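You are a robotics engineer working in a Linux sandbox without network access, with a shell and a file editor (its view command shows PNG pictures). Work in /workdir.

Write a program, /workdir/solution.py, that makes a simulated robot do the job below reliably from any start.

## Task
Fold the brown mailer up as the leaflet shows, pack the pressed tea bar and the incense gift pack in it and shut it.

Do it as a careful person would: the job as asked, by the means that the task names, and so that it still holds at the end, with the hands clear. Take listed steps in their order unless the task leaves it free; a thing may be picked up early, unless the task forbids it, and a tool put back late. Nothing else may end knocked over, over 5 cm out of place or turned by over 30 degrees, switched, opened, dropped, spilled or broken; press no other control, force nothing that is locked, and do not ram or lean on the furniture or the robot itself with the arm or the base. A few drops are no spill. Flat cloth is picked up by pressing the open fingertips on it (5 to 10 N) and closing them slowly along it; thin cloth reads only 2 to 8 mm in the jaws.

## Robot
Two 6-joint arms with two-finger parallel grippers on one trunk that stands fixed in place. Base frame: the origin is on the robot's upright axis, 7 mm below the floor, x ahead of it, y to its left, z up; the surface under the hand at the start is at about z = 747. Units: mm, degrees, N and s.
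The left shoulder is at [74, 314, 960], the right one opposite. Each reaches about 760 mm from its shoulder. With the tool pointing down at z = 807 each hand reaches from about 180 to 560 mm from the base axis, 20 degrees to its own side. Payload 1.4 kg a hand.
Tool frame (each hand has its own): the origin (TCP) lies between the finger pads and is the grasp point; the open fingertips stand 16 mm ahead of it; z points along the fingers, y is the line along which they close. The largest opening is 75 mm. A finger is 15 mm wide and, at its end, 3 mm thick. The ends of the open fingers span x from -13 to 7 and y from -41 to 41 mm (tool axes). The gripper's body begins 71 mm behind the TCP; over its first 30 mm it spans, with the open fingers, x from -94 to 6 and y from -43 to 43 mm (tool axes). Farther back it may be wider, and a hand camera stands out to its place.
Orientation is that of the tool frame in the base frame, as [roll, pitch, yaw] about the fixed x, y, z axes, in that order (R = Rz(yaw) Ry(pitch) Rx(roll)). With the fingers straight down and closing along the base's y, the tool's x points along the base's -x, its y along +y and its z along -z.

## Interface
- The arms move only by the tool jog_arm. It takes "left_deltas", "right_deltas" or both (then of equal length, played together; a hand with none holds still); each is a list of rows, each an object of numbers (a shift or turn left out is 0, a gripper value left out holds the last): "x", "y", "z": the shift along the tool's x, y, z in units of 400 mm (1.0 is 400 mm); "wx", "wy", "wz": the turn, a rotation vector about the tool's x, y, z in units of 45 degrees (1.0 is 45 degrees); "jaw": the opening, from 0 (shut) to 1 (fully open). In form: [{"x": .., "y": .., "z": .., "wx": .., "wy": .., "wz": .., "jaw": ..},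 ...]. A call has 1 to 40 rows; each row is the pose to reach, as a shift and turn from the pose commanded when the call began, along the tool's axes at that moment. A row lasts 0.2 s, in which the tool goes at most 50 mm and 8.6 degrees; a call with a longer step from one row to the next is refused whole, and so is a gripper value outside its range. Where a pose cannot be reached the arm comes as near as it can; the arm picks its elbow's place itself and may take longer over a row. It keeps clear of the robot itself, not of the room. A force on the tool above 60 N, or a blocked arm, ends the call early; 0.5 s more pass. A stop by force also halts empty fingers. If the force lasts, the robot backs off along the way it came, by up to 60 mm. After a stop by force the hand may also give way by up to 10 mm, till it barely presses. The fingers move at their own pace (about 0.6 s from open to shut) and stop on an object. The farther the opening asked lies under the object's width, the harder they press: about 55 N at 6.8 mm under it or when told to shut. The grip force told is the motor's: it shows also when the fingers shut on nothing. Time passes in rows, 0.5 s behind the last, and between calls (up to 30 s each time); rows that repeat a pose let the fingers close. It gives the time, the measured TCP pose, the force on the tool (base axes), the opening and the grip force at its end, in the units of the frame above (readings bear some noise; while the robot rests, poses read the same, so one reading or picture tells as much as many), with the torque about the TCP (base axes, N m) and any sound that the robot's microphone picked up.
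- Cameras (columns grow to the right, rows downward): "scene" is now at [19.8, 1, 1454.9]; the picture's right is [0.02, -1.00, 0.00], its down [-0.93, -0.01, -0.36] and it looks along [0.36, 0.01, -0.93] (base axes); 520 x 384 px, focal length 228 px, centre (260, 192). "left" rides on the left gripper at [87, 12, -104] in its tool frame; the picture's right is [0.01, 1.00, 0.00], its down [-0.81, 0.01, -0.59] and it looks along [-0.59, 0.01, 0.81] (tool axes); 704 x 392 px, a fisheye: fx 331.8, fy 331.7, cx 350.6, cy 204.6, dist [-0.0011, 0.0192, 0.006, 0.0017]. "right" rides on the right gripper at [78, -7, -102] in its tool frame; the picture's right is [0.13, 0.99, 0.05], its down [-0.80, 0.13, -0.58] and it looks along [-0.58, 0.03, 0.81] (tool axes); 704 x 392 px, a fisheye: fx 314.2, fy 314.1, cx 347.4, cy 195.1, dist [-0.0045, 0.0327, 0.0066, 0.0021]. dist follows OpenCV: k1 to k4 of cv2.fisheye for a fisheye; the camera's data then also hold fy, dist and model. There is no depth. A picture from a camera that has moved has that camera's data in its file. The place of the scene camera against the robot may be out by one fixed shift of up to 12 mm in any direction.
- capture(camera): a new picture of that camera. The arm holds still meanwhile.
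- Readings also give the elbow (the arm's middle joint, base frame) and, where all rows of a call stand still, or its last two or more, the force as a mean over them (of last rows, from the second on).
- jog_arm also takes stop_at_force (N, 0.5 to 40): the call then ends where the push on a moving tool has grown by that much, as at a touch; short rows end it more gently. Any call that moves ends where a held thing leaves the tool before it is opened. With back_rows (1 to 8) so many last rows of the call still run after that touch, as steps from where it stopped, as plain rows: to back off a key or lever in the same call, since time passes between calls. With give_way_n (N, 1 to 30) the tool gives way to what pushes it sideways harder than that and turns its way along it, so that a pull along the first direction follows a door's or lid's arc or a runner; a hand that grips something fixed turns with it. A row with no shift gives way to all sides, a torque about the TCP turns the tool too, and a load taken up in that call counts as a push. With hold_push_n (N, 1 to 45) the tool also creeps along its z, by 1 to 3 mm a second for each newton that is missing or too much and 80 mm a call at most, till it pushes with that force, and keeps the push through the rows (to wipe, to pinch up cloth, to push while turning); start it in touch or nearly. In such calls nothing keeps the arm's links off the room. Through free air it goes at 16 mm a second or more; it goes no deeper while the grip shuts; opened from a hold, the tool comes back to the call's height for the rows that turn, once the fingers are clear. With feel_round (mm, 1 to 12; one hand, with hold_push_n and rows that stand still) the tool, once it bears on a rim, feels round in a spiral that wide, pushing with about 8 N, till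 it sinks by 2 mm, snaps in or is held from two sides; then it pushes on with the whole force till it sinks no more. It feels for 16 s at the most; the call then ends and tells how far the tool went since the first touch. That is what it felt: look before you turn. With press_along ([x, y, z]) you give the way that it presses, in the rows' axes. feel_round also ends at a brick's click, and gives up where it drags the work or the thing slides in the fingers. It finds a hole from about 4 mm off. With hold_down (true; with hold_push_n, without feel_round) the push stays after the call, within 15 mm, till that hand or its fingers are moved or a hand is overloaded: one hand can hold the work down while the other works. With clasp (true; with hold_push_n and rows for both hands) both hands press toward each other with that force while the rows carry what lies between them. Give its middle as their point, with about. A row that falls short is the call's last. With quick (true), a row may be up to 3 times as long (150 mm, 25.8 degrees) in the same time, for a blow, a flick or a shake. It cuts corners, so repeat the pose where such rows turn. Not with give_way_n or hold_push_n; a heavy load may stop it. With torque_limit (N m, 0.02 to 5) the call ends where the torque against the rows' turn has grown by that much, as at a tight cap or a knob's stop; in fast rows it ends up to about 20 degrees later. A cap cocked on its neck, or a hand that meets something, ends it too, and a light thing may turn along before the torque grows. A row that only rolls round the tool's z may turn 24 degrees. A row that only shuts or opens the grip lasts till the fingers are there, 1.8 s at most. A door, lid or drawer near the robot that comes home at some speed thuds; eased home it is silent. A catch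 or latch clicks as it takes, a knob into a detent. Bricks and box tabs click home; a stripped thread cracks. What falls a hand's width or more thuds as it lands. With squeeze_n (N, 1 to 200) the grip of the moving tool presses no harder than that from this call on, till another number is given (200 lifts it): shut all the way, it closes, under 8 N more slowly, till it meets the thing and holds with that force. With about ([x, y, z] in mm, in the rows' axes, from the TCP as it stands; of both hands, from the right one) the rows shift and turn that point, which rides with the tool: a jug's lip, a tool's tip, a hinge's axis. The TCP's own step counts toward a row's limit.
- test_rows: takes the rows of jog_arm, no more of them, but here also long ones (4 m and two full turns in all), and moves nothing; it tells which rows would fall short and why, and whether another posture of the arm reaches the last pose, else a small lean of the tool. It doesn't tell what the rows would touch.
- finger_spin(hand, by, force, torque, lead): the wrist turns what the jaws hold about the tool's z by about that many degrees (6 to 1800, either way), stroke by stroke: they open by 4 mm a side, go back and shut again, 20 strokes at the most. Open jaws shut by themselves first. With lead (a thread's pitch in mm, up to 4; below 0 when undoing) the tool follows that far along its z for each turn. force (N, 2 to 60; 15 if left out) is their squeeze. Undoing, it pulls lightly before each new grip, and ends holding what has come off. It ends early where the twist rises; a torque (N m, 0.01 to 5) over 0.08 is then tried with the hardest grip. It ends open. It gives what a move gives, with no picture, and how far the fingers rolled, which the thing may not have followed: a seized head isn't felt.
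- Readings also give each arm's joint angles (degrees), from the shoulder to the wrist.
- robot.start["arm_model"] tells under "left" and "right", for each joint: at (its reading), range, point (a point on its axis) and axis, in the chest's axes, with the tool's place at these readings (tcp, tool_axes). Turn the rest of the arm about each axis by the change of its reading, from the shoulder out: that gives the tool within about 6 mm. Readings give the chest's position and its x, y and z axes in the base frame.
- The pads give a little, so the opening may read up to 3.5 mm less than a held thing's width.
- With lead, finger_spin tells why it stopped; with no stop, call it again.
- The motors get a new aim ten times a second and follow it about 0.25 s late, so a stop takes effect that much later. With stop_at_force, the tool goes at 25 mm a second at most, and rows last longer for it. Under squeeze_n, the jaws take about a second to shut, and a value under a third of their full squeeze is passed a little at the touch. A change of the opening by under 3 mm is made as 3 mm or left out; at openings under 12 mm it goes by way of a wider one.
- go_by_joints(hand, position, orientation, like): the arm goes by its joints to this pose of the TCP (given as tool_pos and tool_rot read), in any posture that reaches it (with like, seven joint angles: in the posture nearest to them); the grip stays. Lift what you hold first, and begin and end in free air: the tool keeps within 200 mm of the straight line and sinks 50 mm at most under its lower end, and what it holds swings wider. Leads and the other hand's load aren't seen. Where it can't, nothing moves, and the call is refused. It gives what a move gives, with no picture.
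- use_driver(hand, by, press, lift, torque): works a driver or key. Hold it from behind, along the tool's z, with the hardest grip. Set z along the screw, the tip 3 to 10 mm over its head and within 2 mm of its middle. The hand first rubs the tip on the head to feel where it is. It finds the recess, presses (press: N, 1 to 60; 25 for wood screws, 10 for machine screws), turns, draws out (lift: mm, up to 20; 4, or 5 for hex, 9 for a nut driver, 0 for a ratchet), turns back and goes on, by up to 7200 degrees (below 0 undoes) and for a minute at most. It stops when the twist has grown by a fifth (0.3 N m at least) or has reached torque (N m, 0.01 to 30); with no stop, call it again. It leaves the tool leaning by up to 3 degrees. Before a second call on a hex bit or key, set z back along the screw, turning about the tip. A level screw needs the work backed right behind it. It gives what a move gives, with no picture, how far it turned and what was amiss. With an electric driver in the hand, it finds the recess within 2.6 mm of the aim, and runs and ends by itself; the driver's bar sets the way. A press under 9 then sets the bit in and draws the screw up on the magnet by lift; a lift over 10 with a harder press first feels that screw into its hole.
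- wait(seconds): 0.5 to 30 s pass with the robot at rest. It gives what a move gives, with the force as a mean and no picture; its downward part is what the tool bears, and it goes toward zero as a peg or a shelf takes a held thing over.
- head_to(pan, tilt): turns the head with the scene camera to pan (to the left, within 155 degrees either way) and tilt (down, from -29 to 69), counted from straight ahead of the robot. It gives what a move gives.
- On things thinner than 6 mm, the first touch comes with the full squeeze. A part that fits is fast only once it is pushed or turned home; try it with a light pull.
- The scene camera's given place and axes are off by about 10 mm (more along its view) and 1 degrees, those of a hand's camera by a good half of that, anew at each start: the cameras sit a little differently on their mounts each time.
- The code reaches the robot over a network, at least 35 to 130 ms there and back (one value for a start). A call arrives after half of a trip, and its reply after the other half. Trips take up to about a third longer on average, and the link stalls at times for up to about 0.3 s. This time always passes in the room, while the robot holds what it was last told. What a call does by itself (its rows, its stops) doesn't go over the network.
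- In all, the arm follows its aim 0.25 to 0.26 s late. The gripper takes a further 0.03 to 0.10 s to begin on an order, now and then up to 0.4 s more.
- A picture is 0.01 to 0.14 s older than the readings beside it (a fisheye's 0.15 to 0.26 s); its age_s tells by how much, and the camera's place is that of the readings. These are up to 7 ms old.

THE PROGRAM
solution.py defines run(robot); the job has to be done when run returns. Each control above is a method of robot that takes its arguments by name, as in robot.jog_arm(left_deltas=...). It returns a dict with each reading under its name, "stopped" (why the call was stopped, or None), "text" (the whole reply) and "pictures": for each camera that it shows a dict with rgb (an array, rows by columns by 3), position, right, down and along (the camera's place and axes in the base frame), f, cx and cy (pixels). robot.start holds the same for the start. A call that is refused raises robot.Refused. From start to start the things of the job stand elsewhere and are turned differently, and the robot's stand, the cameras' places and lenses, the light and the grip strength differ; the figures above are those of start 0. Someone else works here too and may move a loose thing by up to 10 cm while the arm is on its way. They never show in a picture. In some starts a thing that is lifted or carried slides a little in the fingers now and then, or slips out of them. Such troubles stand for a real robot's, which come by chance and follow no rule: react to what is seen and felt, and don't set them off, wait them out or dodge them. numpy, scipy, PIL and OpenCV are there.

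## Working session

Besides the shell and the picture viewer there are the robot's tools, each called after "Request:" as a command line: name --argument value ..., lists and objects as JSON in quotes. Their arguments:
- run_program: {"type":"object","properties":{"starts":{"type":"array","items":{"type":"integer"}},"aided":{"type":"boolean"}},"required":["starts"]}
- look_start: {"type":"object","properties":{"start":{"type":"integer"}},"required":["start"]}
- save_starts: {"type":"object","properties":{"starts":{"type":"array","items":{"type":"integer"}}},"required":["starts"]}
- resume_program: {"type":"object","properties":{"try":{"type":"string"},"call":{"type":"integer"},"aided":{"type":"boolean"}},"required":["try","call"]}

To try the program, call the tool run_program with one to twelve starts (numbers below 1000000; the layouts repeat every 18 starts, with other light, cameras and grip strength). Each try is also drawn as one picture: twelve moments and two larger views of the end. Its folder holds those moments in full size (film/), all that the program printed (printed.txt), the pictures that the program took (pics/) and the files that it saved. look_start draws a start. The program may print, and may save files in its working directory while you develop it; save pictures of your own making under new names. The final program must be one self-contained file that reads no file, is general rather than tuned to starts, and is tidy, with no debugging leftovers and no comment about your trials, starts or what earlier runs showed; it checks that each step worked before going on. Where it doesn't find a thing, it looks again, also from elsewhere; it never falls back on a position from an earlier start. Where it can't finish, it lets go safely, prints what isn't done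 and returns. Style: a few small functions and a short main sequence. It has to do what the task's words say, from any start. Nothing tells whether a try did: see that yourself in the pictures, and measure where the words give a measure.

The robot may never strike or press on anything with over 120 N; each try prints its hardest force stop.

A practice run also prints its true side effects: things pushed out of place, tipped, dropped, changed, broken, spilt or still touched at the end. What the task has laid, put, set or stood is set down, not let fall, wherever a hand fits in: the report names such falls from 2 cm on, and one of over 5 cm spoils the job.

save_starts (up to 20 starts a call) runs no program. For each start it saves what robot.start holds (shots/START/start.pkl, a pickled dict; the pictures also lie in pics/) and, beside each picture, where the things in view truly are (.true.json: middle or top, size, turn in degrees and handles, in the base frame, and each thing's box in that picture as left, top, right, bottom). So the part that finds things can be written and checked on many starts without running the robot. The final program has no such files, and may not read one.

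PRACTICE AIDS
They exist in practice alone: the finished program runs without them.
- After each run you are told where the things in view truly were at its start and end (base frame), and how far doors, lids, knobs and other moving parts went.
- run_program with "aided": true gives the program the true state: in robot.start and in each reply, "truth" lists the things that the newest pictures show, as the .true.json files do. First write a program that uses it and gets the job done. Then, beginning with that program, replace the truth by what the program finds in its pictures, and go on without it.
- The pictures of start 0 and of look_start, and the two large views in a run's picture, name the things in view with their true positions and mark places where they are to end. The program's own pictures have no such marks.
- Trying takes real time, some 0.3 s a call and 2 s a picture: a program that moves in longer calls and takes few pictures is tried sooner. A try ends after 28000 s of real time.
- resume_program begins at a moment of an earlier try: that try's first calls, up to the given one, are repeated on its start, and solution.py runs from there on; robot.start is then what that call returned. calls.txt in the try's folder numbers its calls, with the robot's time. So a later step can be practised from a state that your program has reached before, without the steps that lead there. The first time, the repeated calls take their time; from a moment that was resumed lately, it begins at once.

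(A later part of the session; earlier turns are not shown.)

Request:
run_program --starts '[0,6,15,3,1,11]' --aided true

```text
start 0: the program ran to its end; ended at 1181 s after 529 calls; force stops 0; side effects: none; picture: runs/054_start0/film.png
truly, at the start (base frame, mm): brown mailer middle [326.0, 63.0, 749.0], turned -89.0 degrees; pressed tea bar middle [373.0, 350.0, 755.0], turned -83.0 degrees; brown mailer inside top [330.0, 63.0, 750.0], turned -89.0 degrees; incense gift pack middle [337.0, -251.0, 755.0], turned 53.0 degrees; brown mailer right front ear middle [247.0, -58.0, 749.0], turned to -0.0 degrees (shut 90.0, open 0.0); brown mailer right wall top middle [330.0, -98.0, 749.0], turned to 0.0 degrees (shut 90.0, open 0.0); brown mailer right outer wall middle [329.0, -65.0, 749.0], turned to -0.0 degrees (shut 90.0, open 0.0); brown mailer right inner wall middle [331.0, -130.0, 749.0], turned to 0.0 degrees (shut 90.0, open 0.0); brown mailer front wall middle [243.0, 61.0, 749.0], turned to 0.0 degrees (shut 90.0, open 0.0); brown mailer right back ear middle [411.0, -54.0, 749.0], turned to 0.0 degrees (shut 90.0, open 0.0); brown mailer back wall middle [410.0, 65.0, 749.0], turned to -0.0 degrees (shut 90.0, open 0.0); brown mailer right lid wing middle [495.0, -42.0, 749.0], turned to 0.0 degrees (shut 90.0, open 0.0); brown mailer left front ear middle [242.0, 180.0, 749.0], turned to -0.0 degrees (shut 90.0, open 0.0); brown mailer left inner wall middle [322.0, 256.0, 749.0], turned to 0.0 degrees (shut 90.0, open 0.0); brown mailer lid middle [492.0, 67.0, 749.0], turned to -0.0 degrees (shut 90.0, open 0.0); brown mailer left outer wall middle [323.0, 191.0, 749.0], turned to -0.0 degrees (shut 90.0, open 0.0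)
truly, at the end (base frame, mm): brown mailer middle [404.0, 1.0, 749.0], turned -93.0 degrees; pressed tea bar middle [396.0, 417.0, 755.0], turned 0.0 degrees; brown mailer inside top [408.0, 1.0, 750.0], turned -93.0 degrees; incense gift pack middle [384.0, -410.0, 755.0], turned -1.0 degrees; brown mailer left inner wall middle [412.0, 183.0, 774.0], turned to 0.0 degrees (shut 90.0, open 0.0); brown mailer left lid wing middle [461.0, 107.0, 860.0], turned to 0.1 degrees (shut 90.0, open 0.0); brown mailer right lid wing middle [448.0, -110.0, 860.0], turned to 8.2 degrees (shut 90.0, open 0.0); brown mailer left wall top middle [411.0, 160.0, 751.0], turned to 44.6 degrees (shut 90.0, open 0.0); brown mailer left back ear middle [441.0, 103.0, 778.0], turned to 68.6 degrees (shut 90.0, open 0.0); brown mailer right wall top middle [399.0, -94.0, 808.0], turned to 91.2 degrees (shut 90.0, open 0.0); brown mailer left outer wall middle [410.0, 129.0, 749.0], turned to 0.1 degrees (shut 90.0, open 0.0); brown mailer left front ear middle [378.0, 97.0, 777.0], turned to 89.6 degrees (shut 90.0, open 0.0); brown mailer right back ear middle [430.0, -96.0, 778.0], turned to 89.5 degrees (shut 90.0, open 0.0); brown mailer right outer wall middle [399.0, -98.0, 778.0], turned to 89.5 degrees (shut 90.0, open 0.0); brown mailer right inner wall middle [399.0, -91.0, 779.0], turned to 88.1 degrees (shut 90.0, open 0.0); brown mailer tuck flap middle [442.0, -1.0, 936.0], turned to 18.5 degrees (shut 90.0, open 0.0)
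truly, parts that move: brown mailer right front ear turns from 90 (shut) to 0 (open) degrees: -0 at the start, -5.9 to 154 on the way, 89.6 at the end; brown mailer right wall top turns from 90 (shut) to 0 (open) degrees: 0 at the start, 0 to 98.7 on the way, 91.2 at the end; brown mailer right outer wall turns from 90 (shut) to 0 (open) degrees: -0 at the start, -0 to 91.2 on the way, 89.5 at the end; brown mailer right inner wall turns from 90 (shut) to 0 (open) degrees: 0 at the start, 0 to 107.8 on the way, 88.1 at the end; brown mailer front wall turns from 90 (shut) to 0 (open) degrees: 0 at the start, 0 to 138.8 on the way, 89.8 at the end; brown mailer right back ear turns from 90 (shut) to 0 (open) degrees: 0 at the start, 0 to 141.1 on the way, 89.5 at the end; brown mailer back wall turns from 90 (shut) to 0 (open) degrees: -0 at the start, -0.3 to 130.7 on the way, 87.9 at the end; brown mailer right lid wing turns from 90 (shut) to 0 (open) degrees: 0 at the start, 0 to 9.2 on the way, 8.2 at the end
Backing off: the side wall is not rolled in
Backing off: the side wall is not rolled in
Backing off: the side wall is not rolled in
Backing off: the side wall is not rolled in

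start 6: the program ran to its end; ended at 1705 s after 801 calls; force stops 0; side effects: none; picture: runs/054_start6/film.png
truly, at the start (base frame, mm): brown mailer middle [414.0, -38.0, 744.0], turned 109.0 degrees; pressed tea bar middle [328.0, -416.0, 751.0], turned 93.0 degrees; brown mailer inside top [411.0, -40.0, 745.0], turned 109.0 degrees; incense gift pack middle [479.0, 216.0, 751.0], turned -154.0 degrees; brown mailer left lid wing middle [293.0, -195.0, 744.0], turned to 0.0 degrees (shut 90.0, open 0.0); brown mailer left back ear middle [375.0, -177.0, 744.0], turned to 0.0 degrees (shut 90.0, open 0.0); brown mailer lid middle [258.0, -92.0, 744.0], turned to -0.0 degrees (shut 90.0, open 0.0); brown mailer left wall top middle [467.0, -191.0, 744.0], turned to 0.0 degrees (shut 90.0, open 0.0); brown mailer left outer wall middle [456.0, -159.0, 744.0], turned to -0.0 degrees (shut 90.0, open 0.0); brown mailer left inner wall middle [477.0, -221.0, 744.0], turned to 0.0 degrees (shut 90.0, open 0.0); brown mailer back wall middle [335.0, -66.0, 744.0], turned to -0.0 degrees (shut 90.0, open 0.0); brown mailer tuck flap middle [184.0, -118.0, 744.0], turned to -0.0 degrees (shut 90.0, open 0.0); brown mailer left front ear middle [531.0, -124.0, 744.0], turned to -0.0 degrees (shut 90.0, open 0.0); leaflet middle [637.0, -280.0, 875.0], turned -114.0 degrees; brown mailer right lid wing middle [222.0, 10.0, 744.0], turned to 0.0 degrees (shut 90.0, open 0.0); brown mailer right back ear middle [298.0, 47.0, 744.0], turned to 0.0 degrees (shut 90.0, open 0.0)
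truly, at the end (base frame, mm): brown mailer middle [356.0, -11.0, 744.0], turned -107.0 degrees; pressed tea bar middle [382.0, -9.0, 754.0], turned -116.0 degrees; brown mailer inside top [360.0, -12.0, 746.0], turned -107.0 degrees; incense gift pack middle [347.0, 15.0, 754.0], turned 64.0 degrees; brown mailer right lid wing middle [347.0, -102.0, 848.0], turned to 82.2 degrees (shut 90.0, open 0.0); brown mailer left lid wing middle [399.0, 70.0, 848.0], turned to 83.0 degrees (shut 90.0, open 0.0); brown mailer left wall top middle [383.0, 80.0, 803.0], turned to 95.0 degrees (shut 90.0, open 0.0); leaflet middle [640.0, -281.0, 875.0], turned -113.0 degrees; brown mailer right wall top middle [329.0, -102.0, 803.0], turned to 94.9 degrees (shut 90.0, open 0.0); brown mailer left outer wall middle [384.0, 83.0, 774.0], turned to 89.6 degrees (shut 90.0, open 0.0); brown mailer left inner wall middle [382.0, 77.0, 773.0], turned to 85.1 degrees (shut 90.0, open 0.0); brown mailer right outer wall middle [328.0, -105.0, 774.0], turned to 89.6 degrees (shut 90.0, open 0.0); brown mailer right inner wall middle [330.0, -99.0, 773.0], turned to 85.5 degrees (shut 90.0, open 0.0); brown mailer lid middle [393.0, -22.0, 853.0], turned to 15.2 degrees (shut 90.0, open 0.0); brown mailer tuck flap middle [354.0, -10.0, 901.0], turned to 79.6 degrees (shut 90.0, open 0.0); brown mailer back wall middle [407.0, -26.0, 774.0], turned to 91.1 degrees (shut 90.0, open 0.0)
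truly, parts that move: brown mailer left lid wing turns from 90 (shut) to 0 (open) degrees: 0 at the start, 0 to 140.4 on the way, 83 at the end; brown mailer left back ear turns from 90 (shut) to 0 (open) degrees: 0 at the start, -1 to 141.9 on the way, 89.5 at the end; brown mailer lid turns from 90 (shut) to 0 (open) degrees: -0 at the start, -6.4 to 39 on the way, 15.2 at the end; brown mailer left wall top turns from 90 (shut) to 0 (open) degrees: 0 at the start, 0 to 99.8 on the way, 95 at the end; brown mailer left outer wall turns from 90 (shut) to 0 (open) degrees: -0 at the start, -0 to 90.5 on the way, 89.6 at the end; brown mailer left inner wall turns from 90 (shut) to 0 (open) degrees: 0 at the start, 0 to 110.4 on the way, 85.1 at the end; brown mailer back wall turns from 90 (shut) to 0 (open) degrees: -0 at the start, -0 to 135.1 on the way, 91.1 at the end; brown mailer tuck flap turns from 90 (shut) to 0 (open) degrees: -0 at the start, -0 to 133 on the way, 79.6 at the end
Backing off: the incense gift pack is not in the hand
Backing off: the side wall is not rolled in

start 15: the program ran to its end; ended at 272 s after 167 calls; force stops 0; side effects: none; picture: runs/054_start15/film.png
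truly, at the start (base frame, mm): brown mailer middle [311.0, -31.0, 749.0], turned -88.0 degrees; pressed tea bar middle [225.0, 351.0, 756.0], turned -180.0 degrees; brown mailer inside top [315.0, -31.0, 750.0], turned -88.0 degrees; incense gift pack middle [577.0, -173.0, 756.0], turned 33.0 degrees; brown mailer left inner wall middle [303.0, 162.0, 749.0], turned to 0.0 degrees (shut 90.0, open 0.0); brown mailer left wall top middle [304.0, 130.0, 749.0], turned to 0.0 degrees (shut 90.0, open 0.0); brown mailer left outer wall middle [306.0, 97.0, 749.0], turned to -0.0 degrees (shut 90.0, open 0.0); brown mailer left back ear middle [388.0, 91.0, 749.0], turned to 0.0 degrees (shut 90.0, open 0.0); brown mailer left front ear middle [224.0, 84.0, 749.0], turned to -0.0 degrees (shut 90.0, open 0.0); brown mailer left lid wing middle [472.0, 84.0, 749.0], turned to 0.0 degrees (shut 90.0, open 0.0); brown mailer right inner wall middle [318.0, -224.0, 749.0], turned to 0.0 degrees (shut 90.0, open 0.0); brown mailer back wall middle [394.0, -28.0, 749.0], turned to -0.0 degrees (shut 90.0, open 0.0); brown mailer lid middle [476.0, -24.0, 749.0], turned to -0.0 degrees (shut 90.0, open 0.0); brown mailer right wall top middle [317.0, -192.0, 749.0], turned to 0.0 degrees (shut 90.0, open 0.0); brown mailer front wall middle [228.0, -34.0, 749.0], turned to 0.0 degrees (shut 90.0, open 0.0); brown mailer right outer wall middle [316.0, -159.0, 749.0], turned to -0.0 degrees (shut 90.0, open 0.0)
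truly, at the end (base frame, mm): brown mailer middle [356.0, 69.0, 749.0], turned -75.0 degrees; pressed tea bar middle [217.0, 424.0, 756.0], turned -177.0 degrees; brown mailer inside top [360.0, 70.0, 751.0], turned -75.0 degrees; incense gift pack middle [379.0, -412.0, 756.0], turned -1.0 degrees; brown mailer right inner wall middle [406.0, -118.0, 749.0], turned to 0.0 degrees (shut 90.0, open 0.0); brown mailer right wall top middle [397.0, -86.0, 749.0], turned to -0.0 degrees (shut 90.0, open 0.0); brown mailer left inner wall middle [306.0, 256.0, 749.0], turned to 0.0 degrees (shut 90.0, open 0.0); brown mailer left wall top middle [315.0, 225.0, 749.0], turned to 0.0 degrees (shut 90.0, open 0.0); brown mailer left back ear middle [405.0, 205.0, 749.0], turned to 0.0 degrees (shut 90.0, open 0.0); brown mailer right outer wall middle [389.0, -55.0, 749.0], turned to 0.0 degrees (shut 90.0, open 0.0); brown mailer right front ear middle [307.0, -67.0, 749.0], turned to 0.0 degrees (shut 90.0, open 0.0); brown mailer left lid wing middle [488.0, 217.0, 749.0], turned to 0.0 degrees (shut 90.0, open 0.0); brown mailer left outer wall middle [323.0, 193.0, 749.0], turned to 0.0 degrees (shut 90.0, open 0.0); brown mailer right back ear middle [466.0, -24.0, 749.0], turned to 0.0 degrees (shut 90.0, open 0.0); brown mailer left front ear middle [246.0, 163.0, 749.0], turned to 0.0 degrees (shut 90.0, open 0.0); brown mailer right lid wing middle [544.0, 7.0, 749.0], turned to 0.0 degrees (shut 90.0, open 0.0)
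truly, parts that move: brown mailer left inner wall turns from 90 (shut) to 0 (open) degrees: 0 at the start, 0 to 0 on the way, 0 at the end; brown mailer left wall top turns from 90 (shut) to 0 (open) degrees: 0 at the start, 0 to 0 on the way, 0 at the end; brown mailer left outer wall turns from 90 (shut) to 0 (open) degrees: -0 at the start, -0 to -0 on the way, 0 at the end; brown mailer left back ear turns from 90 (shut) to 0 (open) degrees: 0 at the start, 0 to 0 on the way, 0 at the end; brown mailer left front ear turns from 90 (shut) to 0 (open) degrees: -0 at the start, -0 to -0 on the way, 0 at the end; brown mailer left lid wing turns from 90 (shut) to 0 (open) degrees: 0 at the start, 0 to 0 on the way, 0 at the end; brown mailer right inner wall turns from 90 (shut) to 0 (open) degrees: 0 at the start, -0.1 to 0 on the way, 0 at the end; brown mailer back wall turns from 90 (shut) to 0 (open) degrees: -0 at the start, -0 to -0 on the way, -0 at the end
Backing off: the pressed tea bar is not in the hand
Backing off: the mailer has moved
Backing off: the mailer has moved
Backing off: the mailer has moved
Backing off: the mailer has moved

start 3: the program ran to its end; ended at 1612 s after 757 calls; force stops 0; side effects: none; picture: runs/054_start3/film.png
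truly, at the start (base frame, mm): brown mailer middle [305.0, -127.0, 742.0], turned -110.0 degrees; pressed tea bar middle [335.0, -452.0, 749.0], turned -140.0 degrees; brown mailer inside top [309.0, -129.0, 744.0], turned -110.0 degrees; incense gift pack middle [317.0, 190.0, 750.0], turned 128.0 degrees; brown mailer left front ear middle [267.0, 12.0, 742.0], turned to -0.0 degrees (shut 90.0, open 0.0); brown mailer left outer wall middle [348.0, -7.0, 742.0], turned to -0.0 degrees (shut 90.0, open 0.0); brown mailer left wall top middle [359.0, 24.0, 742.0], turned to 0.0 degrees (shut 90.0, open 0.0); brown mailer right inner wall middle [240.0, -309.0, 742.0], turned to 0.0 degrees (shut 90.0, open 0.0); brown mailer right wall top middle [251.0, -279.0, 742.0], turned to 0.0 degrees (shut 90.0, open 0.0); brown mailer left inner wall middle [370.0, 55.0, 742.0], turned to 0.0 degrees (shut 90.0, open 0.0); brown mailer right outer wall middle [262.0, -248.0, 742.0], turned to -0.0 degrees (shut 90.0, open 0.0); brown mailer right back ear middle [343.0, -267.0, 742.0], turned to 0.0 degrees (shut 90.0, open 0.0); brown mailer front wall middle [227.0, -99.0, 742.0], turned to 0.0 degrees (shut 90.0, open 0.0); brown mailer right front ear middle [188.0, -211.0, 742.0], turned to -0.0 degrees (shut 90.0, open 0.0); brown mailer left back ear middle [422.0, -43.0, 742.0], turned to 0.0 degrees (shut 90.0, open 0.0); brown mailer right lid wing middle [425.0, -285.0, 742.0], turned to 0.0 degrees (shut 90.0, open 0.0)
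truly, at the end (base frame, mm): brown mailer middle [388.0, 10.0, 742.0], turned -110.0 degrees; pressed tea bar middle [422.0, 23.0, 752.0], turned -109.0 degrees; brown mailer inside top [392.0, 8.0, 744.0], turned -110.0 degrees; incense gift pack middle [356.0, 21.0, 753.0], turned 70.0 degrees; brown mailer left lid wing middle [435.0, 88.0, 845.0], turned to 83.5 degrees (shut 90.0, open 0.0); brown mailer right lid wing middle [373.0, -80.0, 845.0], turned to 83.1 degrees (shut 90.0, open 0.0); brown mailer left wall top middle [422.0, 99.0, 801.0], turned to 95.1 degrees (shut 90.0, open 0.0); brown mailer left outer wall middle [423.0, 102.0, 772.0], turned to 89.6 degrees (shut 90.0, open 0.0); brown mailer left inner wall middle [420.0, 96.0, 772.0], turned to 84.9 degrees (shut 90.0, open 0.0); brown mailer right wall top middle [355.0, -80.0, 801.0], turned to 93.8 degrees (shut 90.0, open 0.0); brown mailer right outer wall middle [354.0, -83.0, 772.0], turned to 89.6 degrees (shut 90.0, open 0.0); brown mailer right inner wall middle [357.0, -76.0, 772.0], turned to 85.5 degrees (shut 90.0, open 0.0); brown mailer lid middle [423.0, -3.0, 851.0], turned to 17.1 degrees (shut 90.0, open 0.0); brown mailer tuck flap middle [384.0, 11.0, 897.0], turned to 79.9 degrees (shut 90.0, open 0.0); brown mailer back wall middle [439.0, -9.0, 772.0], turned to 90.6 degrees (shut 90.0, open 0.0); brown mailer front wall middle [338.0, 28.0, 771.0], turned to 90.0 degrees (shut 90.0, open 0.0)
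truly, parts that move: brown mailer left front ear turns from 90 (shut) to 0 (open) degrees: -0 at the start, -10.9 to 149.9 on the way, 89.5 at the end; brown mailer left outer wall turns from 90 (shut) to 0 (open) degrees: -0 at the start, -0 to 90.5 on the way, 89.6 at the end; brown mailer left wall top turns from 90 (shut) to 0 (open) degrees: 0 at the start, 0 to 99.4 on the way, 95.1 at the end; brown mailer right inner wall turns from 90 (shut) to 0 (open) degrees: 0 at the start, 0 to 110.3 on the way, 85.5 at the end; brown mailer right wall top turns from 90 (shut) to 0 (open) degrees: 0 at the start, 0 to 99.3 on the way, 93.8 at the end; brown mailer left inner wall turns from 90 (shut) to 0 (open) degrees: 0 at the start, 0 to 109.4 on the way, 84.9 at the end; brown mailer right outer wall turns from 90 (shut) to 0 (open) degrees: -0 at the start, -0 to 91.6 on the way, 89.6 at the end; brown mailer right back ear turns from 90 (shut) to 0 (open) degrees: 0 at the start, -0.5 to 143 on the way, 89.5 at the end

start 1: the program ran to its end; ended at 1367 s after 623 calls; force stops 0; side effects: gift incense was dropped, not set down; incense gift pack was let fall 9 cm into its place; picture: runs/054_start1/film.png
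truly, at the start (base frame, mm): brown mailer middle [406.0, -38.0, 742.0], turned 14.0 degrees; pressed tea bar middle [395.0, -266.0, 749.0], turned 169.0 degrees; brown mailer inside top [405.0, -34.0, 744.0], turned 14.0 degrees; incense gift pack middle [306.0, 420.0, 750.0], turned -38.0 degrees; brown mailer tuck flap middle [345.0, 198.0, 742.0], turned to -0.0 degrees (shut 90.0, open 0.0); brown mailer left front ear middle [311.0, -147.0, 742.0], turned to -0.0 degrees (shut 90.0, open 0.0); brown mailer left outer wall middle [282.0, -70.0, 742.0], turned to -0.0 degrees (shut 90.0, open 0.0); brown mailer lid middle [364.0, 122.0, 742.0], turned to -0.0 degrees (shut 90.0, open 0.0); brown mailer left wall top middle [250.0, -78.0, 742.0], turned to 0.0 degrees (shut 90.0, open 0.0); brown mailer left inner wall middle [219.0, -86.0, 742.0], turned to 0.0 degrees (shut 90.0, open 0.0); brown mailer front wall middle [426.0, -118.0, 742.0], turned to 0.0 degrees (shut 90.0, open 0.0); brown mailer left back ear middle [270.0, 12.0, 742.0], turned to 0.0 degrees (shut 90.0, open 0.0); brown mailer left lid wing middle [259.0, 96.0, 742.0], turned to 0.0 degrees (shut 90.0, open 0.0); brown mailer right lid wing middle [469.0, 150.0, 742.0], turned to 0.0 degrees (shut 90.0, open 0.0); brown mailer back wall middle [385.0, 43.0, 742.0], turned to -0.0 degrees (shut 90.0, open 0.0); brown mailer right back ear middle [500.0, 71.0, 742.0], turned to 0.0 degrees (shut 90.0, open 0.0)
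truly, at the end (base frame, mm): brown mailer right wall top middle [397.0, -110.0, 801.0], turned to 89.0 degrees (shut 90.0, open 0.0); brown mailer right outer wall middle [397.0, -113.0, 772.0], turned to 89.5 degrees (shut 90.0, open 0.0); brown mailer right inner wall middle [397.0, -106.0, 772.0], turned to 90.3 degrees (shut 90.0, open 0.0); brown mailer left wall top middle [411.0, 80.0, 801.0], turned to 93.8 degrees (shut 90.0, open 0.0); brown mailer left outer wall middle [411.0, 83.0, 772.0], turned to 89.6 degrees (shut 90.0, open 0.0); brown mailer left inner wall middle [411.0, 76.0, 772.0], turned to 85.5 degrees (shut 90.0, open 0.0); brown mailer left lid wing middle [411.0, 72.0, 777.0], turned to 88.9 degrees (shut 90.0, open 0.0)
truly, parts that move: brown mailer tuck flap turns from 90 (shut) to 0 (open) degrees: -0 at the start, -0 to 124.9 on the way, 88.1 at the end; brown mailer left front ear turns from 90 (shut) to 0 (open) degrees: -0 at the start, -8.7 to 147.7 on the way, 89.5 at the end; brown mailer left outer wall turns from 90 (shut) to 0 (open) degrees: -0 at the start, -0 to 90.5 on the way, 89.6 at the end; brown mailer lid turns from 90 (shut) to 0 (open) degrees: -0 at the start, -2.3 to 91.4 on the way, 91.4 at the end; brown mailer left wall top turns from 90 (shut) to 0 (open) degrees: 0 at the start, 0 to 99.6 on the way, 93.8 at the end; brown mailer left inner wall turns from 90 (shut) to 0 (open) degrees: 0 at the start, -0.1 to 108.9 on the way, 85.5 at the end; brown mailer front wall turns from 90 (shut) to 0 (open) degrees: 0 at the start, 0 to 140.6 on the way, 89.3 at the end; brown mailer left back ear turns from 90 (shut) to 0 (open) degrees: 0 at the start, -0.8 to 145.5 on the way, 89.5 at the end
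Backing off: the side wall is not rolled in
Backing off: a hand fell short

start 11: the program ran to its end; ended at 181 s after 109 calls; force stops 0; side effects: none; picture: runs/054_start11/film.png
truly, at the start (base frame, mm): brown mailer middle [386.0, -73.0, 741.0], turned -76.0 degrees; pressed tea bar middle [614.0, -383.0, 748.0], turned -92.0 degrees; brown mailer inside top [390.0, -72.0, 742.0], turned -76.0 degrees; incense gift pack middle [452.0, 282.0, 748.0], turned 163.0 degrees; brown mailer right front ear middle [336.0, -209.0, 741.0], turned to -0.0 degrees (shut 90.0, open 0.0); brown mailer right inner wall middle [434.0, -261.0, 741.0], turned to 0.0 degrees (shut 90.0, open 0.0); brown mailer right wall top middle [426.0, -229.0, 741.0], turned to 0.0 degrees (shut 90.0, open 0.0); brown mailer left inner wall middle [338.0, 114.0, 741.0], turned to 0.0 degrees (shut 90.0, open 0.0); brown mailer right outer wall middle [418.0, -197.0, 741.0], turned to -0.0 degrees (shut 90.0, open 0.0); brown mailer left wall top middle [346.0, 82.0, 741.0], turned to 0.0 degrees (shut 90.0, open 0.0)
truly, at the end (base frame, mm): brown mailer middle [386.0, -73.0, 741.0], turned -76.0 degrees; pressed tea bar middle [616.0, -385.0, 748.0], turned -93.0 degrees; brown mailer inside top [390.0, -72.0, 742.0], turned -76.0 degrees; incense gift pack middle [452.0, 282.0, 748.0], turned 163.0 degrees; brown mailer right inner wall middle [434.0, -261.0, 741.0], turned to 0.0 degrees (shut 90.0, open 0.0); brown mailer right wall top middle [426.0, -229.0, 741.0], turned to 0.0 degrees (shut 90.0, open 0.0); brown mailer right back ear middle [495.0, -168.0, 741.0], turned to 0.0 degrees (shut 90.0, open 0.0); brown mailer right outer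 wall middle [418.0, -197.0, 741.0], turned to -0.0 degrees (shut 90.0, open 0.0); brown mailer right lid wing middle [574.0, -137.0, 741.0], turned to 0.0 degrees (shut 90.0, open 0.0); brown mailer right front ear middle [336.0, -209.0, 741.0], turned to -0.0 degrees (shut 90.0, open 0.0); brown mailer back wall middle [467.0, -53.0, 741.0], turned to -0.0 degrees (shut 90.0, open 0.0); brown mailer lid middle [546.0, -32.0, 741.0], turned to -0.0 degrees (shut 90.0, open 0.0); brown mailer tuck flap middle [622.0, -13.0, 741.0], turned to -0.0 degrees (shut 90.0, open 0.0); brown mailer left inner wall middle [338.0, 114.0, 741.0], turned to 0.0 degrees (shut 90.0, open 0.0); brown mailer front wall middle [305.0, -94.0, 741.0], turned to -0.0 degrees (shut 90.0, open 0.0); brown mailer left wall top middle [346.0, 82.0, 741.0], turned to 0.0 degrees (shut 90.0, open 0.0)
truly, parts that move: brown mailer right front ear turns from 90 (shut) to 0 (open) degrees: -0 at the start, -0 to -0 on the way, -0 at the end; brown mailer right inner wall turns from 90 (shut) to 0 (open) degrees: 0 at the start, 0 to 0 on the way, 0 at the end; brown mailer right wall top turns from 90 (shut) to 0 (open) degrees: 0 at the start, 0 to 0 on the way, 0 at the end; brown mailer left inner wall turns from 90 (shut) to 0 (open) degrees: 0 at the start, 0 to 0 on the way, 0 at the end; brown mailer right outer wall turns from 90 (shut) to 0 (open) degrees: -0 at the start, -0 to -0 on the way, -0 at the end; brown mailer left wall top turns from 90 (shut) to 0 (open) degrees: 0 at the start, 0 to 0 on the way, 0 at the end; brown mailer front wall turns from 90 (shut) to 0 (open) degrees: -0 at the start, -0 to -0 on the way, -0 at the end; brown mailer right back ear turns from 90 (shut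) to 0 (open) degrees: 0 at the start, 0 to 0 on the way, 0 at the end
Backing off: the pressed tea bar is not in the hand
Backing off: the pressed tea bar is not in the hand
Backing off: the pressed tea bar is not in the hand
Backing off: the pressed tea bar is not in the hand
```

```bash
cd /workdir; for s in 0 6 3; do echo "=== $s"; ./oo 054_start$s; done
```

```text
=== 0
Mon Jan 4 21:05:58 UTC 2027
#### /workdir/runs/054_start0
places [376. -8.] [438. 0.]
cal [0.4 0.8 -4.9] [16] [0.5 0.9 0.8 0.9 0.7 0.7]
> move_aside pressed tea bar @51 > move_aside incense gift pack @73  look 95 p30 (833, [0, 0, 0]) [326.8 64.2] -89 err [0.8 1.2] 0.4 |
shove left [-190. -51. 0.] [0. 1. 0.] 95 9.8
 look 105 p34 (898, [0, 0, 0]) [355.3 57.9] -101 err [0.3 1.9] -0.1 |
> raise_front @105 pry right [30. -54. 1.5] [1. 0. 0.] 5.9
push right [75. -54. 1.5] [1. 0. 0.] 8
 look 143 p38 (875, [0, 0, 0]) [357.6 55.8] -100 err [-0.4 1.8] 0.2 | F=54
carry left [-25, -1] 13
 look 157 p42 (766, [0, 0, 0]) [368.7 -29.3] -23 err [0.7 0.7] 0.7 |
carry right [-25, -1] 6
 look 170 p46 (778, [0, 0, 0]) [378.6 -30.9] -0 err [0.6 0.1] 0.6 |
> overfold_front @170  look 189 p50 (760, [0, 0, 0]) [379.6 -32.1] -0 err [0.6 0.9] -0.4 | F=81
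> raise_back @190  look 215 p54 (750, [0, 0, 0]) [380. -54.5] -1 err [1. 0.5] -0.1 | Tk=10
> raise_back @215  look 240 p58 (531, [0, 1895, 0]) [378.5 -61.3] -1 err [-0.5 0.7] -0.4 | B=56 Lid=8 Tk=21
> overfold_back @240  look 263 p61 (564, [0, 2138, 0]) [384.1 -63.1] -2 err [-0.9 0.9] 0.3 | F=83 B=76
carry right [70, -1] 12
 look 277 p65 (947, [0, 0, 0]) [332.9 -22.1] -75 err [-0.1 1.9] -0.2 | B=74
carry left [-25, -1] 3
 look 290 p69 (853, [0, 0, 0]) [394.4 -0.8] -90 err [0.4 1.2] 0.2 |
 look 319 p73 (826, [0, 0, 0]) [396. -2.] -90 err [0. 1.] 0.2 | F=77 B=68 Rfe=92 Rbe=84
 look 348 p77 (813, [0, 0, 0]) [397.3 -1. ] -90 err [0.3 1. ] 0.2 | Lfe=90 Lbe=83
> get_under 1 @349 > press_ears -1 @358  glance 410 [-5.8 5.6 0. ] -90.1 85.8 75.0
> raise_side 1 @363 > roll_side 1 @370 374 r[79.5 8.2 31.1] F[-1 0 1] g28.2/1 | Rfe=90 Ri=52.7 Rt=97.8 Lbe=84 B=86 Rw=8 M(410, 12, 749, -88, 0) stopped in row 2 (right hand): the held thing left the tool; the commanded pose is now the meas
> sink_tabs 1 @378 380 r[99.4 -2.1 25.7] F[2 -2 13] g13.1/34 | Ri=93.3 Rt=87.2 F=87 heard: click, click
> press_home 1 @386  look 397 p85 (906, [0, 0, 0]) [402. 0.2] -92 err [0. 1.2] -0.3 | F=90 B=91 Lid=5 Tk=19 Rfe=90 Rbe=90 Ro=90 Rt=89 Ri=90 Rw=8 Lfe=76 Lbe=67
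> get_under -1 @398 > press_home 1 @407  glance 386 [0.7 -14. 0. ] -92.1 87.7 89.2
> raise_side -1 @412 > roll_side -1 @418 MISHAP the side wall is not rolled in
 look 436 p92 (935, [0, 0, 0]) [403.5 -12.4] -92 err [0.5 -0.4] -0.3 Lt=-18 Li=17 | B=88 Rt=91 Ri=88 Lfe=90 Lt=40
> press_home 1 @438  glance 395 [0.4 0.9 0. ] -92.3 87.3 88.0
> raise_side -1 @443 > roll_side -1 @449 MISHAP the side wall is not rolled in
 look 467 p98 (927, [0, 0, 0]) [403.3 -8.2] -92 err [1.3 -0.2] 0.6 Lt=-19 Li=17 | Lt=42
> press_home 1 @469  glance 349 [0.2 1.7 0. ] -92.4 86.9 86.1
> raise_side -1 @474 > roll_side -1 @480 MISHAP the side wall is not rolled in
 look 498 p104 (915, [0, 0, 0]) [403.6 -4.1] -92 err [0.6 -0.1] 0.5 Lt=-19 Li=18 | Lbe=69 Lt=44
> press_home 1 @500  glance 393 [0.3 1.5 0. ] -92.6 87.0 86.4
> raise_side -1 @505 > roll_side -1 @511 MISHAP the side wall is not rolled in
 look 529 p110 (915, [0, 0, 0]) [404.5 0.9] -93 err [0.5 -0.1] 0.5 Lt=-22 Li=21 |
Traceback (most recent call last):
 File "solution.py", line 1895, in run
 trial(c)
 ~~~~~^^^
 File "solution.py", line 1937, in trial
 steps(c); c.park(); c.wait(20); snap(c,'s')
 ~~~~~^^^
 File "solution.py", line 1931, in steps
 say('==', name, 't', c.reply['clock']); step(c)
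 ~~~~^^^
 File "solution.py", line 1764, in close_sides
 raise Trouble('the tabs of a side wall do not go into their slots')
<run_path>.Trouble: the tabs of a side wall do not go into their slots

END 529 | true F=90 B=88 Lid=6 Tk=18 Rfe=90 Rbe=90 Ro=90 Rt=91 Ri=88 Rw=8 Lfe=90 Lbe=69 Lt=45
=== 6
Mon Jan 4 21:05:58 UTC 2027
#### /workdir/runs/054_start6
places [380. 4.] [426. 8.]
cal [6.6 -2.1 -2.8] [14] [0.5 0.7 0.9 0.7 0.9 0.4]
> move_aside incense gift pack @50 MISHAP the incense gift pack is not in the hand
> move_aside incense gift pack @69  look 95 p31 (778, [0, 0, 0]) [421.3 -40. ] 109 err [7.3 -2. ] -0.1 |
shove right [-224. 30. 0.] [1. 0. 0.] 35 16.8
 look 105 p35 (802, [0, 0, 0]) [409.5 -13.5] 110 err [6.5 -1.5] -0.2 |
> raise_front @105 pry left [75. -54. 1.5] [1. 0. 0.] 21.6
push left [75. -54. 1.5] [1. 0. 0.] 8
 look 143 p39 (806, [0, 0, 0]) [411.7 -12.5] 110 err [6.7 -1.5] -0.4 | F=63
carry left [70, 1] 12
 look 157 p43 (757, [0, 0, 0]) [378.5 41.8] 181 err [5.5 -1.2] -0.5 |
> overfold_front @157  look 176 p47 (759, [0, 0, 0]) [379. 41.7] 180 err [6. -1.3] -0.6 | F=80
> raise_back @177  look 202 p51 (502, [0, 0, 1824]) [377.7 41.8] 181 err [4.7 -0.2] -0.5 B=-4 Lid=6 Tk=-4 | F=78 B=64 Tk=12
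> overfold_back @202  look 225 p54 (491, [0, 0, 2337]) [378.5 43.2] 180 err [5.5 -1.8] 0.2 | F=82 B=78
carry left [-25, 1] 12
 look 239 p58 (963, [0, 0, 0]) [334.7 17.7] -105 err [5.7 -1.3] -0.3 | B=76
carry left [-25, -1] 3
 look 252 p62 (846, [0, 0, 0]) [382.1 8.5] -90 err [6.1 -1.5] 0.1 |
 look 281 p66 (832, [0, 0, 0]) [383.2 8.4] -90 err [7.2 -1.6] 0.1 | F=77 B=68 Rfe=88 Rbe=87
 look 310 p70 (812, [0, 0, 0]) [383.4 8.4] -90 err [7.4 -1.6] 0.1 | F=76 Lfe=87 Lbe=85
> get_under 1 @311 > press_ears -1 @320  glance 263 [-4. 5.7 0. ] -89.3 87.0 77.5
> raise_side 1 @325 > roll_side 1 @332 MISHAP the side wall is not rolled in
 look 350 p77 (775, [0, 0, 0]) [371.9 56.2] -101 err [6.9 -2.8] -0.1 Rt=-19 Ri=24 Rw=7 | F=67 B=77 Rbe=90 Ro=60 Rw=-37
carry left [-25, -1] 3
 look 363 p81 (784, [0, 0, 0]) [382.5 9.5] -89 err [5.5 -1.5] -0.4 Rt=-20 Ri=22 Rw=4 | F=83 B=75
> press_ears -1 @365  glance 329 [-1.1 -0.9 0. ] -89.3 87.0 84.6
> raise_side 1 @370 > roll_side 1 @377 > sink_tabs 1 @386 388 r[98.3 -1.4 24.3] F[2 0 12] g13.0/32 | Ri=99.2 Rt=81.2 heard: click, click
> press_home 1 @394  look 403 p88 (853, [0, 0, 0]) [384.3 7.4] -90 err [6.3 -1.6] -0.5 | F=89 B=88 Ro=90 Rt=90 Ri=89 Lfe=85
> get_under -1 @404 > press_home 1 @413  glance 285 [-0.5 -7.2 0. ] -91.1 87.0 87.1
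> raise_side -1 @418 > roll_side -1 @424 > sink_tabs -1 @433 435 l[-95.9 -2.1 25. ] F[-2 -2 12] g12.3/33 | Li=98.4 Lt=82.1 heard: click, click
> press_home -1 @441  look 450 p96 (864, [0, 0, 0]) [384.8 -0.7] -91 err [5.8 -1.7] 0.0 | Lfe=90 Lbe=90 Lo=90 Lt=91 Li=90
> lay_in pressed tea bar @451  look 471 p101 (841, [0, 0, 0]) [391.5 -0.5] -91 err [6.5 -2.5] -0.3 |
packed at [-17. 22.5 0. ]
> lay_in incense gift pack @475  look 498 p109 (863, [0, 0, 216]) [390.5 -0.9] -92 err [6.5 -1.9] -0.7 |
packed at [-24.7 -18.6 0. ]
> press_home -1 @502 > fold_wing 1 @506  look 525 p116 (900, [0, 0, 243]) [391.3 -1.1] -91 err [7.3 -2.1] -0.5 | B=90 Rw=82
> press_home 1 @525 > fold_wing -1 @529  look 547 p122 (817, [0, 0, 262]) [391.2 -0.4] -91 err [7.2 -2.4] -0.5 | Lw=83
> fold_tuck @548  look 568 p126 (798, [0, 0, 246]) [391.3 -0. ] -91 err [6.3 -2. ] -0.5 | Tk=55
> shut_lid @569 590 r[-15.4 2.6 109.6] F[1 1 0] g45.8/2 | Lw=84 Lid=24 Rw=82 M(384, 2, 744, -90, 0) stopped in row 1 (right hand): the held thing left the tool; the commanded pose is now the measured one
 look 617 p132 (737, [0, 0, 123]) [365.5 -4.6] -103 err [4.5 -2.6] 0.3 Ri=8 Lt=-5 Li=5 | Lid=19 Tk=80 Rt=95 Ri=86 Lt=95 Li=85
carry left [-25, -1] 3
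 look 630 p136 (928, [0, 0, 179]) [384.3 1. ] -91 err [6.3 -2. ] 0.2 Tk=13 Ri=8 Li=5 | Lid=14 Tk=64
> shut_lid @630 670 r[16.2 -34. 171.3] F[1 0 1] g56.0/0 | Tk=80 Lid=16 Rt=93.5 M(341, -2, 744, -114, 0) T(360, 5, 754, -115, 0) I(323, 29, 754, 64, 0) stopped in row 11 (right hand): the held thing left the tool; the
 look 679 p142 (815, [0, 0, 609]) [347. -2.6] -114 err [6. -1.6] -0.1 Tk=11 Ri=8 Lt=-5 Li=5 | Lid=16 Tk=80
carry left [-25, -1] 8
 look 692 p146 (877, [0, 0, 140]) [385. 7.5] -93 err [6. -1.5] -0.1 Tk=13 Ri=8 Li=5 | F=90 Lid=14 Tk=64
> shut_lid @692 731 r[21.3 -34.9 168.9] F[0 0 0] g56.2/0 | Tk=80 Lid=17 Rw=82 M(354, 5, 744, -106, 0) T(371, 14, 754, -108, 0) I(333, 32, 754, 72, 0) stopped in row 11 (right hand): the held thing left the tool; the
 look 740 p152 (819, [0, 0, 181]) [359.6 2.6] -106 err [5.6 -2.4] 0.3 Ri=9 Lt=-5 Li=5 | Lid=17 Tk=80
carry left [-25, -1] 3
 look 753 p156 (876, [0, 0, 236]) [389.9 -9.7] -93 err [5.9 -1.7] -0.5 Tk=6 Ri=10 Li=5 | Lid=14 Tk=64
> shut_lid @753 792 r[19.8 -33.2 170.9] F[-1 0 0] g56.2/0 | Tk=80 Lid=15 M(356, -11, 744, -107, 0) T(382, -9, 754, -116, 0) I(347, 15, 754, 64, 0) stopped in row 11 (right hand): the held thing left the tool; the com
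 look 801 p162 (827, [0, 0, 249]) [360.9 -15.1] -106 err [4.9 -4.1] 0.9 Tk=13 Rt=-4 Ri=10 Lt=-5 Li=5 | Tk=80
Traceback (most recent call last):
 File "solution.py", line 1895, in run
 trial(c)
 ~~~~~^^^
 File "solution.py", line 1937, in trial
 steps(c); c.park(); c.wait(20); snap(c,'s')
 ~~~~~^^^
 File "solution.py", line 1931, in steps
 say('==', name, 't', c.reply['clock']); step(c)
 ~~~~^^^
 File "solution.py", line 1802, in <lambda>
 ('shut the lid', lambda cell: fold(cell, shut_lid, {'lid': 91, 'tuck': 88}, AWAY, slack=6)),
 ~~~~^^^^^^^^^^^^^^^^^^^^^^^^^^^^^^^^^^^^^^^^^^^^^^^^^^^^^^^^
 File "solution.py", line 1700, in fold
 raise Trouble('the card does not stay folded')
<run_path>.Trouble: the card does not stay folded

END 801 | true F=90 B=91 Lid=15 Tk=80 Rfe=90 Rbe=90 Ro=90 Rt=95 Ri=86 Rw=82 Lfe=90 Lbe=90 Lo=90 Lt=95 Li=85 Lw=83
=== 3
Mon Jan 4 21:05:58 UTC 2027
#### /workdir/runs/054_start3
places [368. 4.] [438. 0.]
cal [-6. -1.1 -1.9] [16] [0.5 0.6 0.7 0.8 0.7 0.6]
> move_aside incense gift pack @54  look 76 p26 (734, [0, 0, 0]) [299.4 -128. ] -110 err [-5.6 -1. ] 0.1 |
shove left [-190. -51. 0.] [0. 1. 0.] 95 14.8
 look 86 p30 (739, [0, 0, 0]) [331.1 -146.6] -123 err [-5.9 -0.6] -0.1 |
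> raise_front @86 pry right [-75. -54. 1.5] [1. 0. 0.] 15.1
push right [30. -54. 1.5] [1. 0. 0.] 0
 look 124 p34 (740, [0, 0, 0]) [336.9 -150.8] -120 err [-6.1 -0.8] -0.7 Tk=5 | F=54
carry left [-70, 1] 15
 look 138 p38 (716, [0, 0, 0]) [367.2 30.9] -182 err [-3.8 -0.1] -0.1 |
> overfold_front @138  look 161 p42 (704, [0, 0, 0]) [367.9 31.5] -182 err [-4.1 -0.5] -0.3 | F=82
> raise_back @162  look 187 p46 (519, [0, 0, 1368]) [367.2 38.6] -182 err [-4.8 -0.4] -0.1 | B=58 Tk=15
> overfold_back @187  look 207 p49 (493, [0, 0, 1641]) [371.1 44.1] -182 err [-4.9 -0.9] -0.0 | F=84 B=70
> overfold_back @207  look 229 p52 (530, [0, 0, 1463]) [373.6 46.2] -182 err [-4.4 -0.8] 0.1 | B=78
carry left [-70, 1] 12
 look 243 p56 (863, [0, 0, 0]) [325.2 15.3] -105 err [-4.8 -0.7] -0.3 | B=75
carry left [-25, -1] 3
 look 256 p60 (780, [0, 0, 0]) [396. -0.4] -90 err [-5. -1.4] -0.7 |
 look 285 p64 (779, [0, 0, 0]) [396.5 -0.7] -90 err [-4.5 -0.7] -0.7 | F=80 B=68 Rfe=86 Rbe=85
 look 314 p68 (755, [0, 0, 0]) [396.9 -0.2] -90 err [-4.1 -0.2] -0.7 | F=78 Lfe=90 Lbe=86
> get_under 1 @315 > press_ears -1 @324  glance 430 [3.7 8.5 0. ] -91.3 86.3 84.0
> raise_side 1 @329 > roll_side 1 @336 > sink_tabs 1 @343 344 r[107.1 -7.7 20.5] F[3 -3 10] g10.4/35 | Ri=98.7 Rt=81.8 Lbe=77 Lfe=80 B=91 M(406, 1, 742, -91, 0) heard: click, click
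> press_home 1 @351  look 360 p76 (919, [0, 0, 0]) [400.1 0.4] -93 err [-3.9 -1.6] -0.2 | F=89 B=91 Rfe=90 Rbe=90 Ro=90 Rt=91 Ri=89 Lfe=81 Lbe=77
> get_under -1 @361 > press_home 1 @370  glance 281 [-1.1 -13.1 0. ] -93.7 86.8 88.2
> raise_side -1 @375 > roll_side -1 @381 386 l[-86.1 -3.3 24.4] F[0 0 0] g25.2/2 | Li=58.9 Rt=90.7 Ro=90 M(404, -13, 742, -94, 0) stopped in row 1 (left hand): the held thing left the tool; the commanded pose is now the measured one
> sink_tabs -1 @389 390 l[-100.6 -6.1 21.7] F[1 -1 10] g9.6/34 | Li=100.7 Lt=79.7 heard: click, click
> press_home -1 @397  look 408 p84 (832, [0, 0, 0]) [399. -12.6] -94 err [-4. -0.6] -0.8 | Lfe=90 Lbe=90 Lo=90 Lt=90 Li=90
> lay_in pressed tea bar @409  look 429 p89 (825, [0, 0, 0]) [398. -10.6] -94 err [-4. -0.6] -0.0 |
packed at [-17.7 33.7 0. ]
> lay_in incense gift pack @433  look 454 p96 (842, [0, 0, 0]) [395.3 -9.2] -94 err [-4.7 -1.2] -0.2 |
packed at [-1.9 -13.9 0. ]
> press_home -1 @458 > fold_wing 1 @462  look 480 p103 (810, [0, 0, 0]) [394.4 -10.1] -95 err [-4.6 -1.1] -0.9 | Rw=83
> press_home 1 @480 > fold_wing -1 @484  look 503 p109 (799, [0, 0, 0]) [394.5 -8.8] -94 err [-4.5 -0.8] -0.9 | Lw=84
> fold_tuck @504  look 524 p113 (923, [0, 0, 0]) [395.8 -7.3] -94 err [-4.2 -1.3] -0.6 | Tk=55
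> shut_lid @525 563 r[-4.1 -12.5 125.8] F[0 0 -1] g55.8/4 | Tk=116 Lid=7 Rt=93.8 M(368, -3, 744, -105, 1) T(397, 6, 754, -106, 1) I(346, 3, 754, 75, 1) stopped in row 9 (right hand): the held thing left the tool; the
565 l[-148.6 -6.6 138.9] F[0 -1 -2] g0.0/35 | Tk=105 Lid=-6 B=90 M(338, -48, 762, -101, 10) T(364, -35, 772, -101, 10) I(314, -43, 770, 79, 10) stopped in row 12 (right hand): the held thing left the
 look 573 p119 (600, [0, 0, 0]) [380.3 -253. ] -91 err [-5.7 -1. ] -0.7 Ri=6 Li=5 | Tk=76 Rt=94 Ri=86 Lt=95 Li=85
carry right [-25, 1] 8
 look 587 p123 (790, [0, 0, 0]) [414.1 -8.1] -92 err [-4.9 -1.1] -0.8 Ri=6 Li=5 | Lid=2
> shut_lid @587 627 r[-9.4 -7.9 100.7] F[0 0 1] g55.2/1 | Lid=11 Tk=129 Rt=93.8 M(388, -7, 742, -108, 0) T(416, 2, 752, -108, 0) I(356, 3, 753, 73, 0) stopped in row 7 (right hand): the held thing left the tool; the
 look 636 p129 (740, [0, 0, 217]) [373.6 -5.9] -113 err [-4.4 -0.9] -0.3 Tk=13 Ri=6 Lt=-4 Li=6 | Lid=11 Tk=78
carry left [-25, -1] 8
 look 649 p133 (840, [0, 0, 0]) [406.8 4.1] -90 err [-4.2 -0.9] -0.4 Tk=20 Ri=6 Li=5 | Tk=71
> shut_lid @649  look 695 p139 (747, [0, 0, 141]) [366.7 4.1] -111 err [-4.3 -1.9] -0.5 Tk=13 Ri=6 Lt=-4 Li=6 | Tk=78
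carry left [-25, -1] 7
 look 708 p143 (820, [0, 0, 0]) [414.5 6.6] -90 err [-4.5 -1.4] -0.1 Tk=19 Ri=6 Li=5 | Tk=72
> shut_lid @708 748 r[-0.4 -25. 124.8] F[0 0 0] g56.0/0 | Tk=122 Lid=14 M(382, 7, 742, -111, 0) T(415, 20, 752, -109, 0) I(349, 19, 753, 69, 0) stopped in row 8 (right hand): the held thing left the tool; the command
 look 757 p149 (800, [0, 0, 137]) [383.8 8.1] -110 err [-4.2 -1.9] -0.5 Tk=11 Ri=7 Lt=-4 Li=6 | Lid=17 Tk=80
Traceback (most recent call last):
 File "solution.py", line 1895, in run
 trial(c)
 ~~~~~^^^
 File "solution.py", line 1937, in trial
 steps(c); c.park(); c.wait(20); snap(c,'s')
 ~~~~~^^^
 File "solution.py", line 1931, in steps
 say('==', name, 't', c.reply['clock']); step(c)
 ~~~~^^^
 File "solution.py", line 1802, in <lambda>
 ('shut the lid', lambda cell: fold(cell, shut_lid, {'lid': 91, 'tuck': 88}, AWAY, slack=6)),
 ~~~~^^^^^^^^^^^^^^^^^^^^^^^^^^^^^^^^^^^^^^^^^^^^^^^^^^^^^^^^
 File "solution.py", line 1700, in fold
 raise Trouble('the card does not stay folded')
<run_path>.Trouble: the card does not stay folded

END 757 | true F=90 B=91 Lid=17 Tk=80 Rfe=90 Rbe=90 Ro=90 Rt=94 Ri=86 Rw=83 Lfe=90 Lbe=90 Lo=90 Lt=95 Li=85 Lw=84
```

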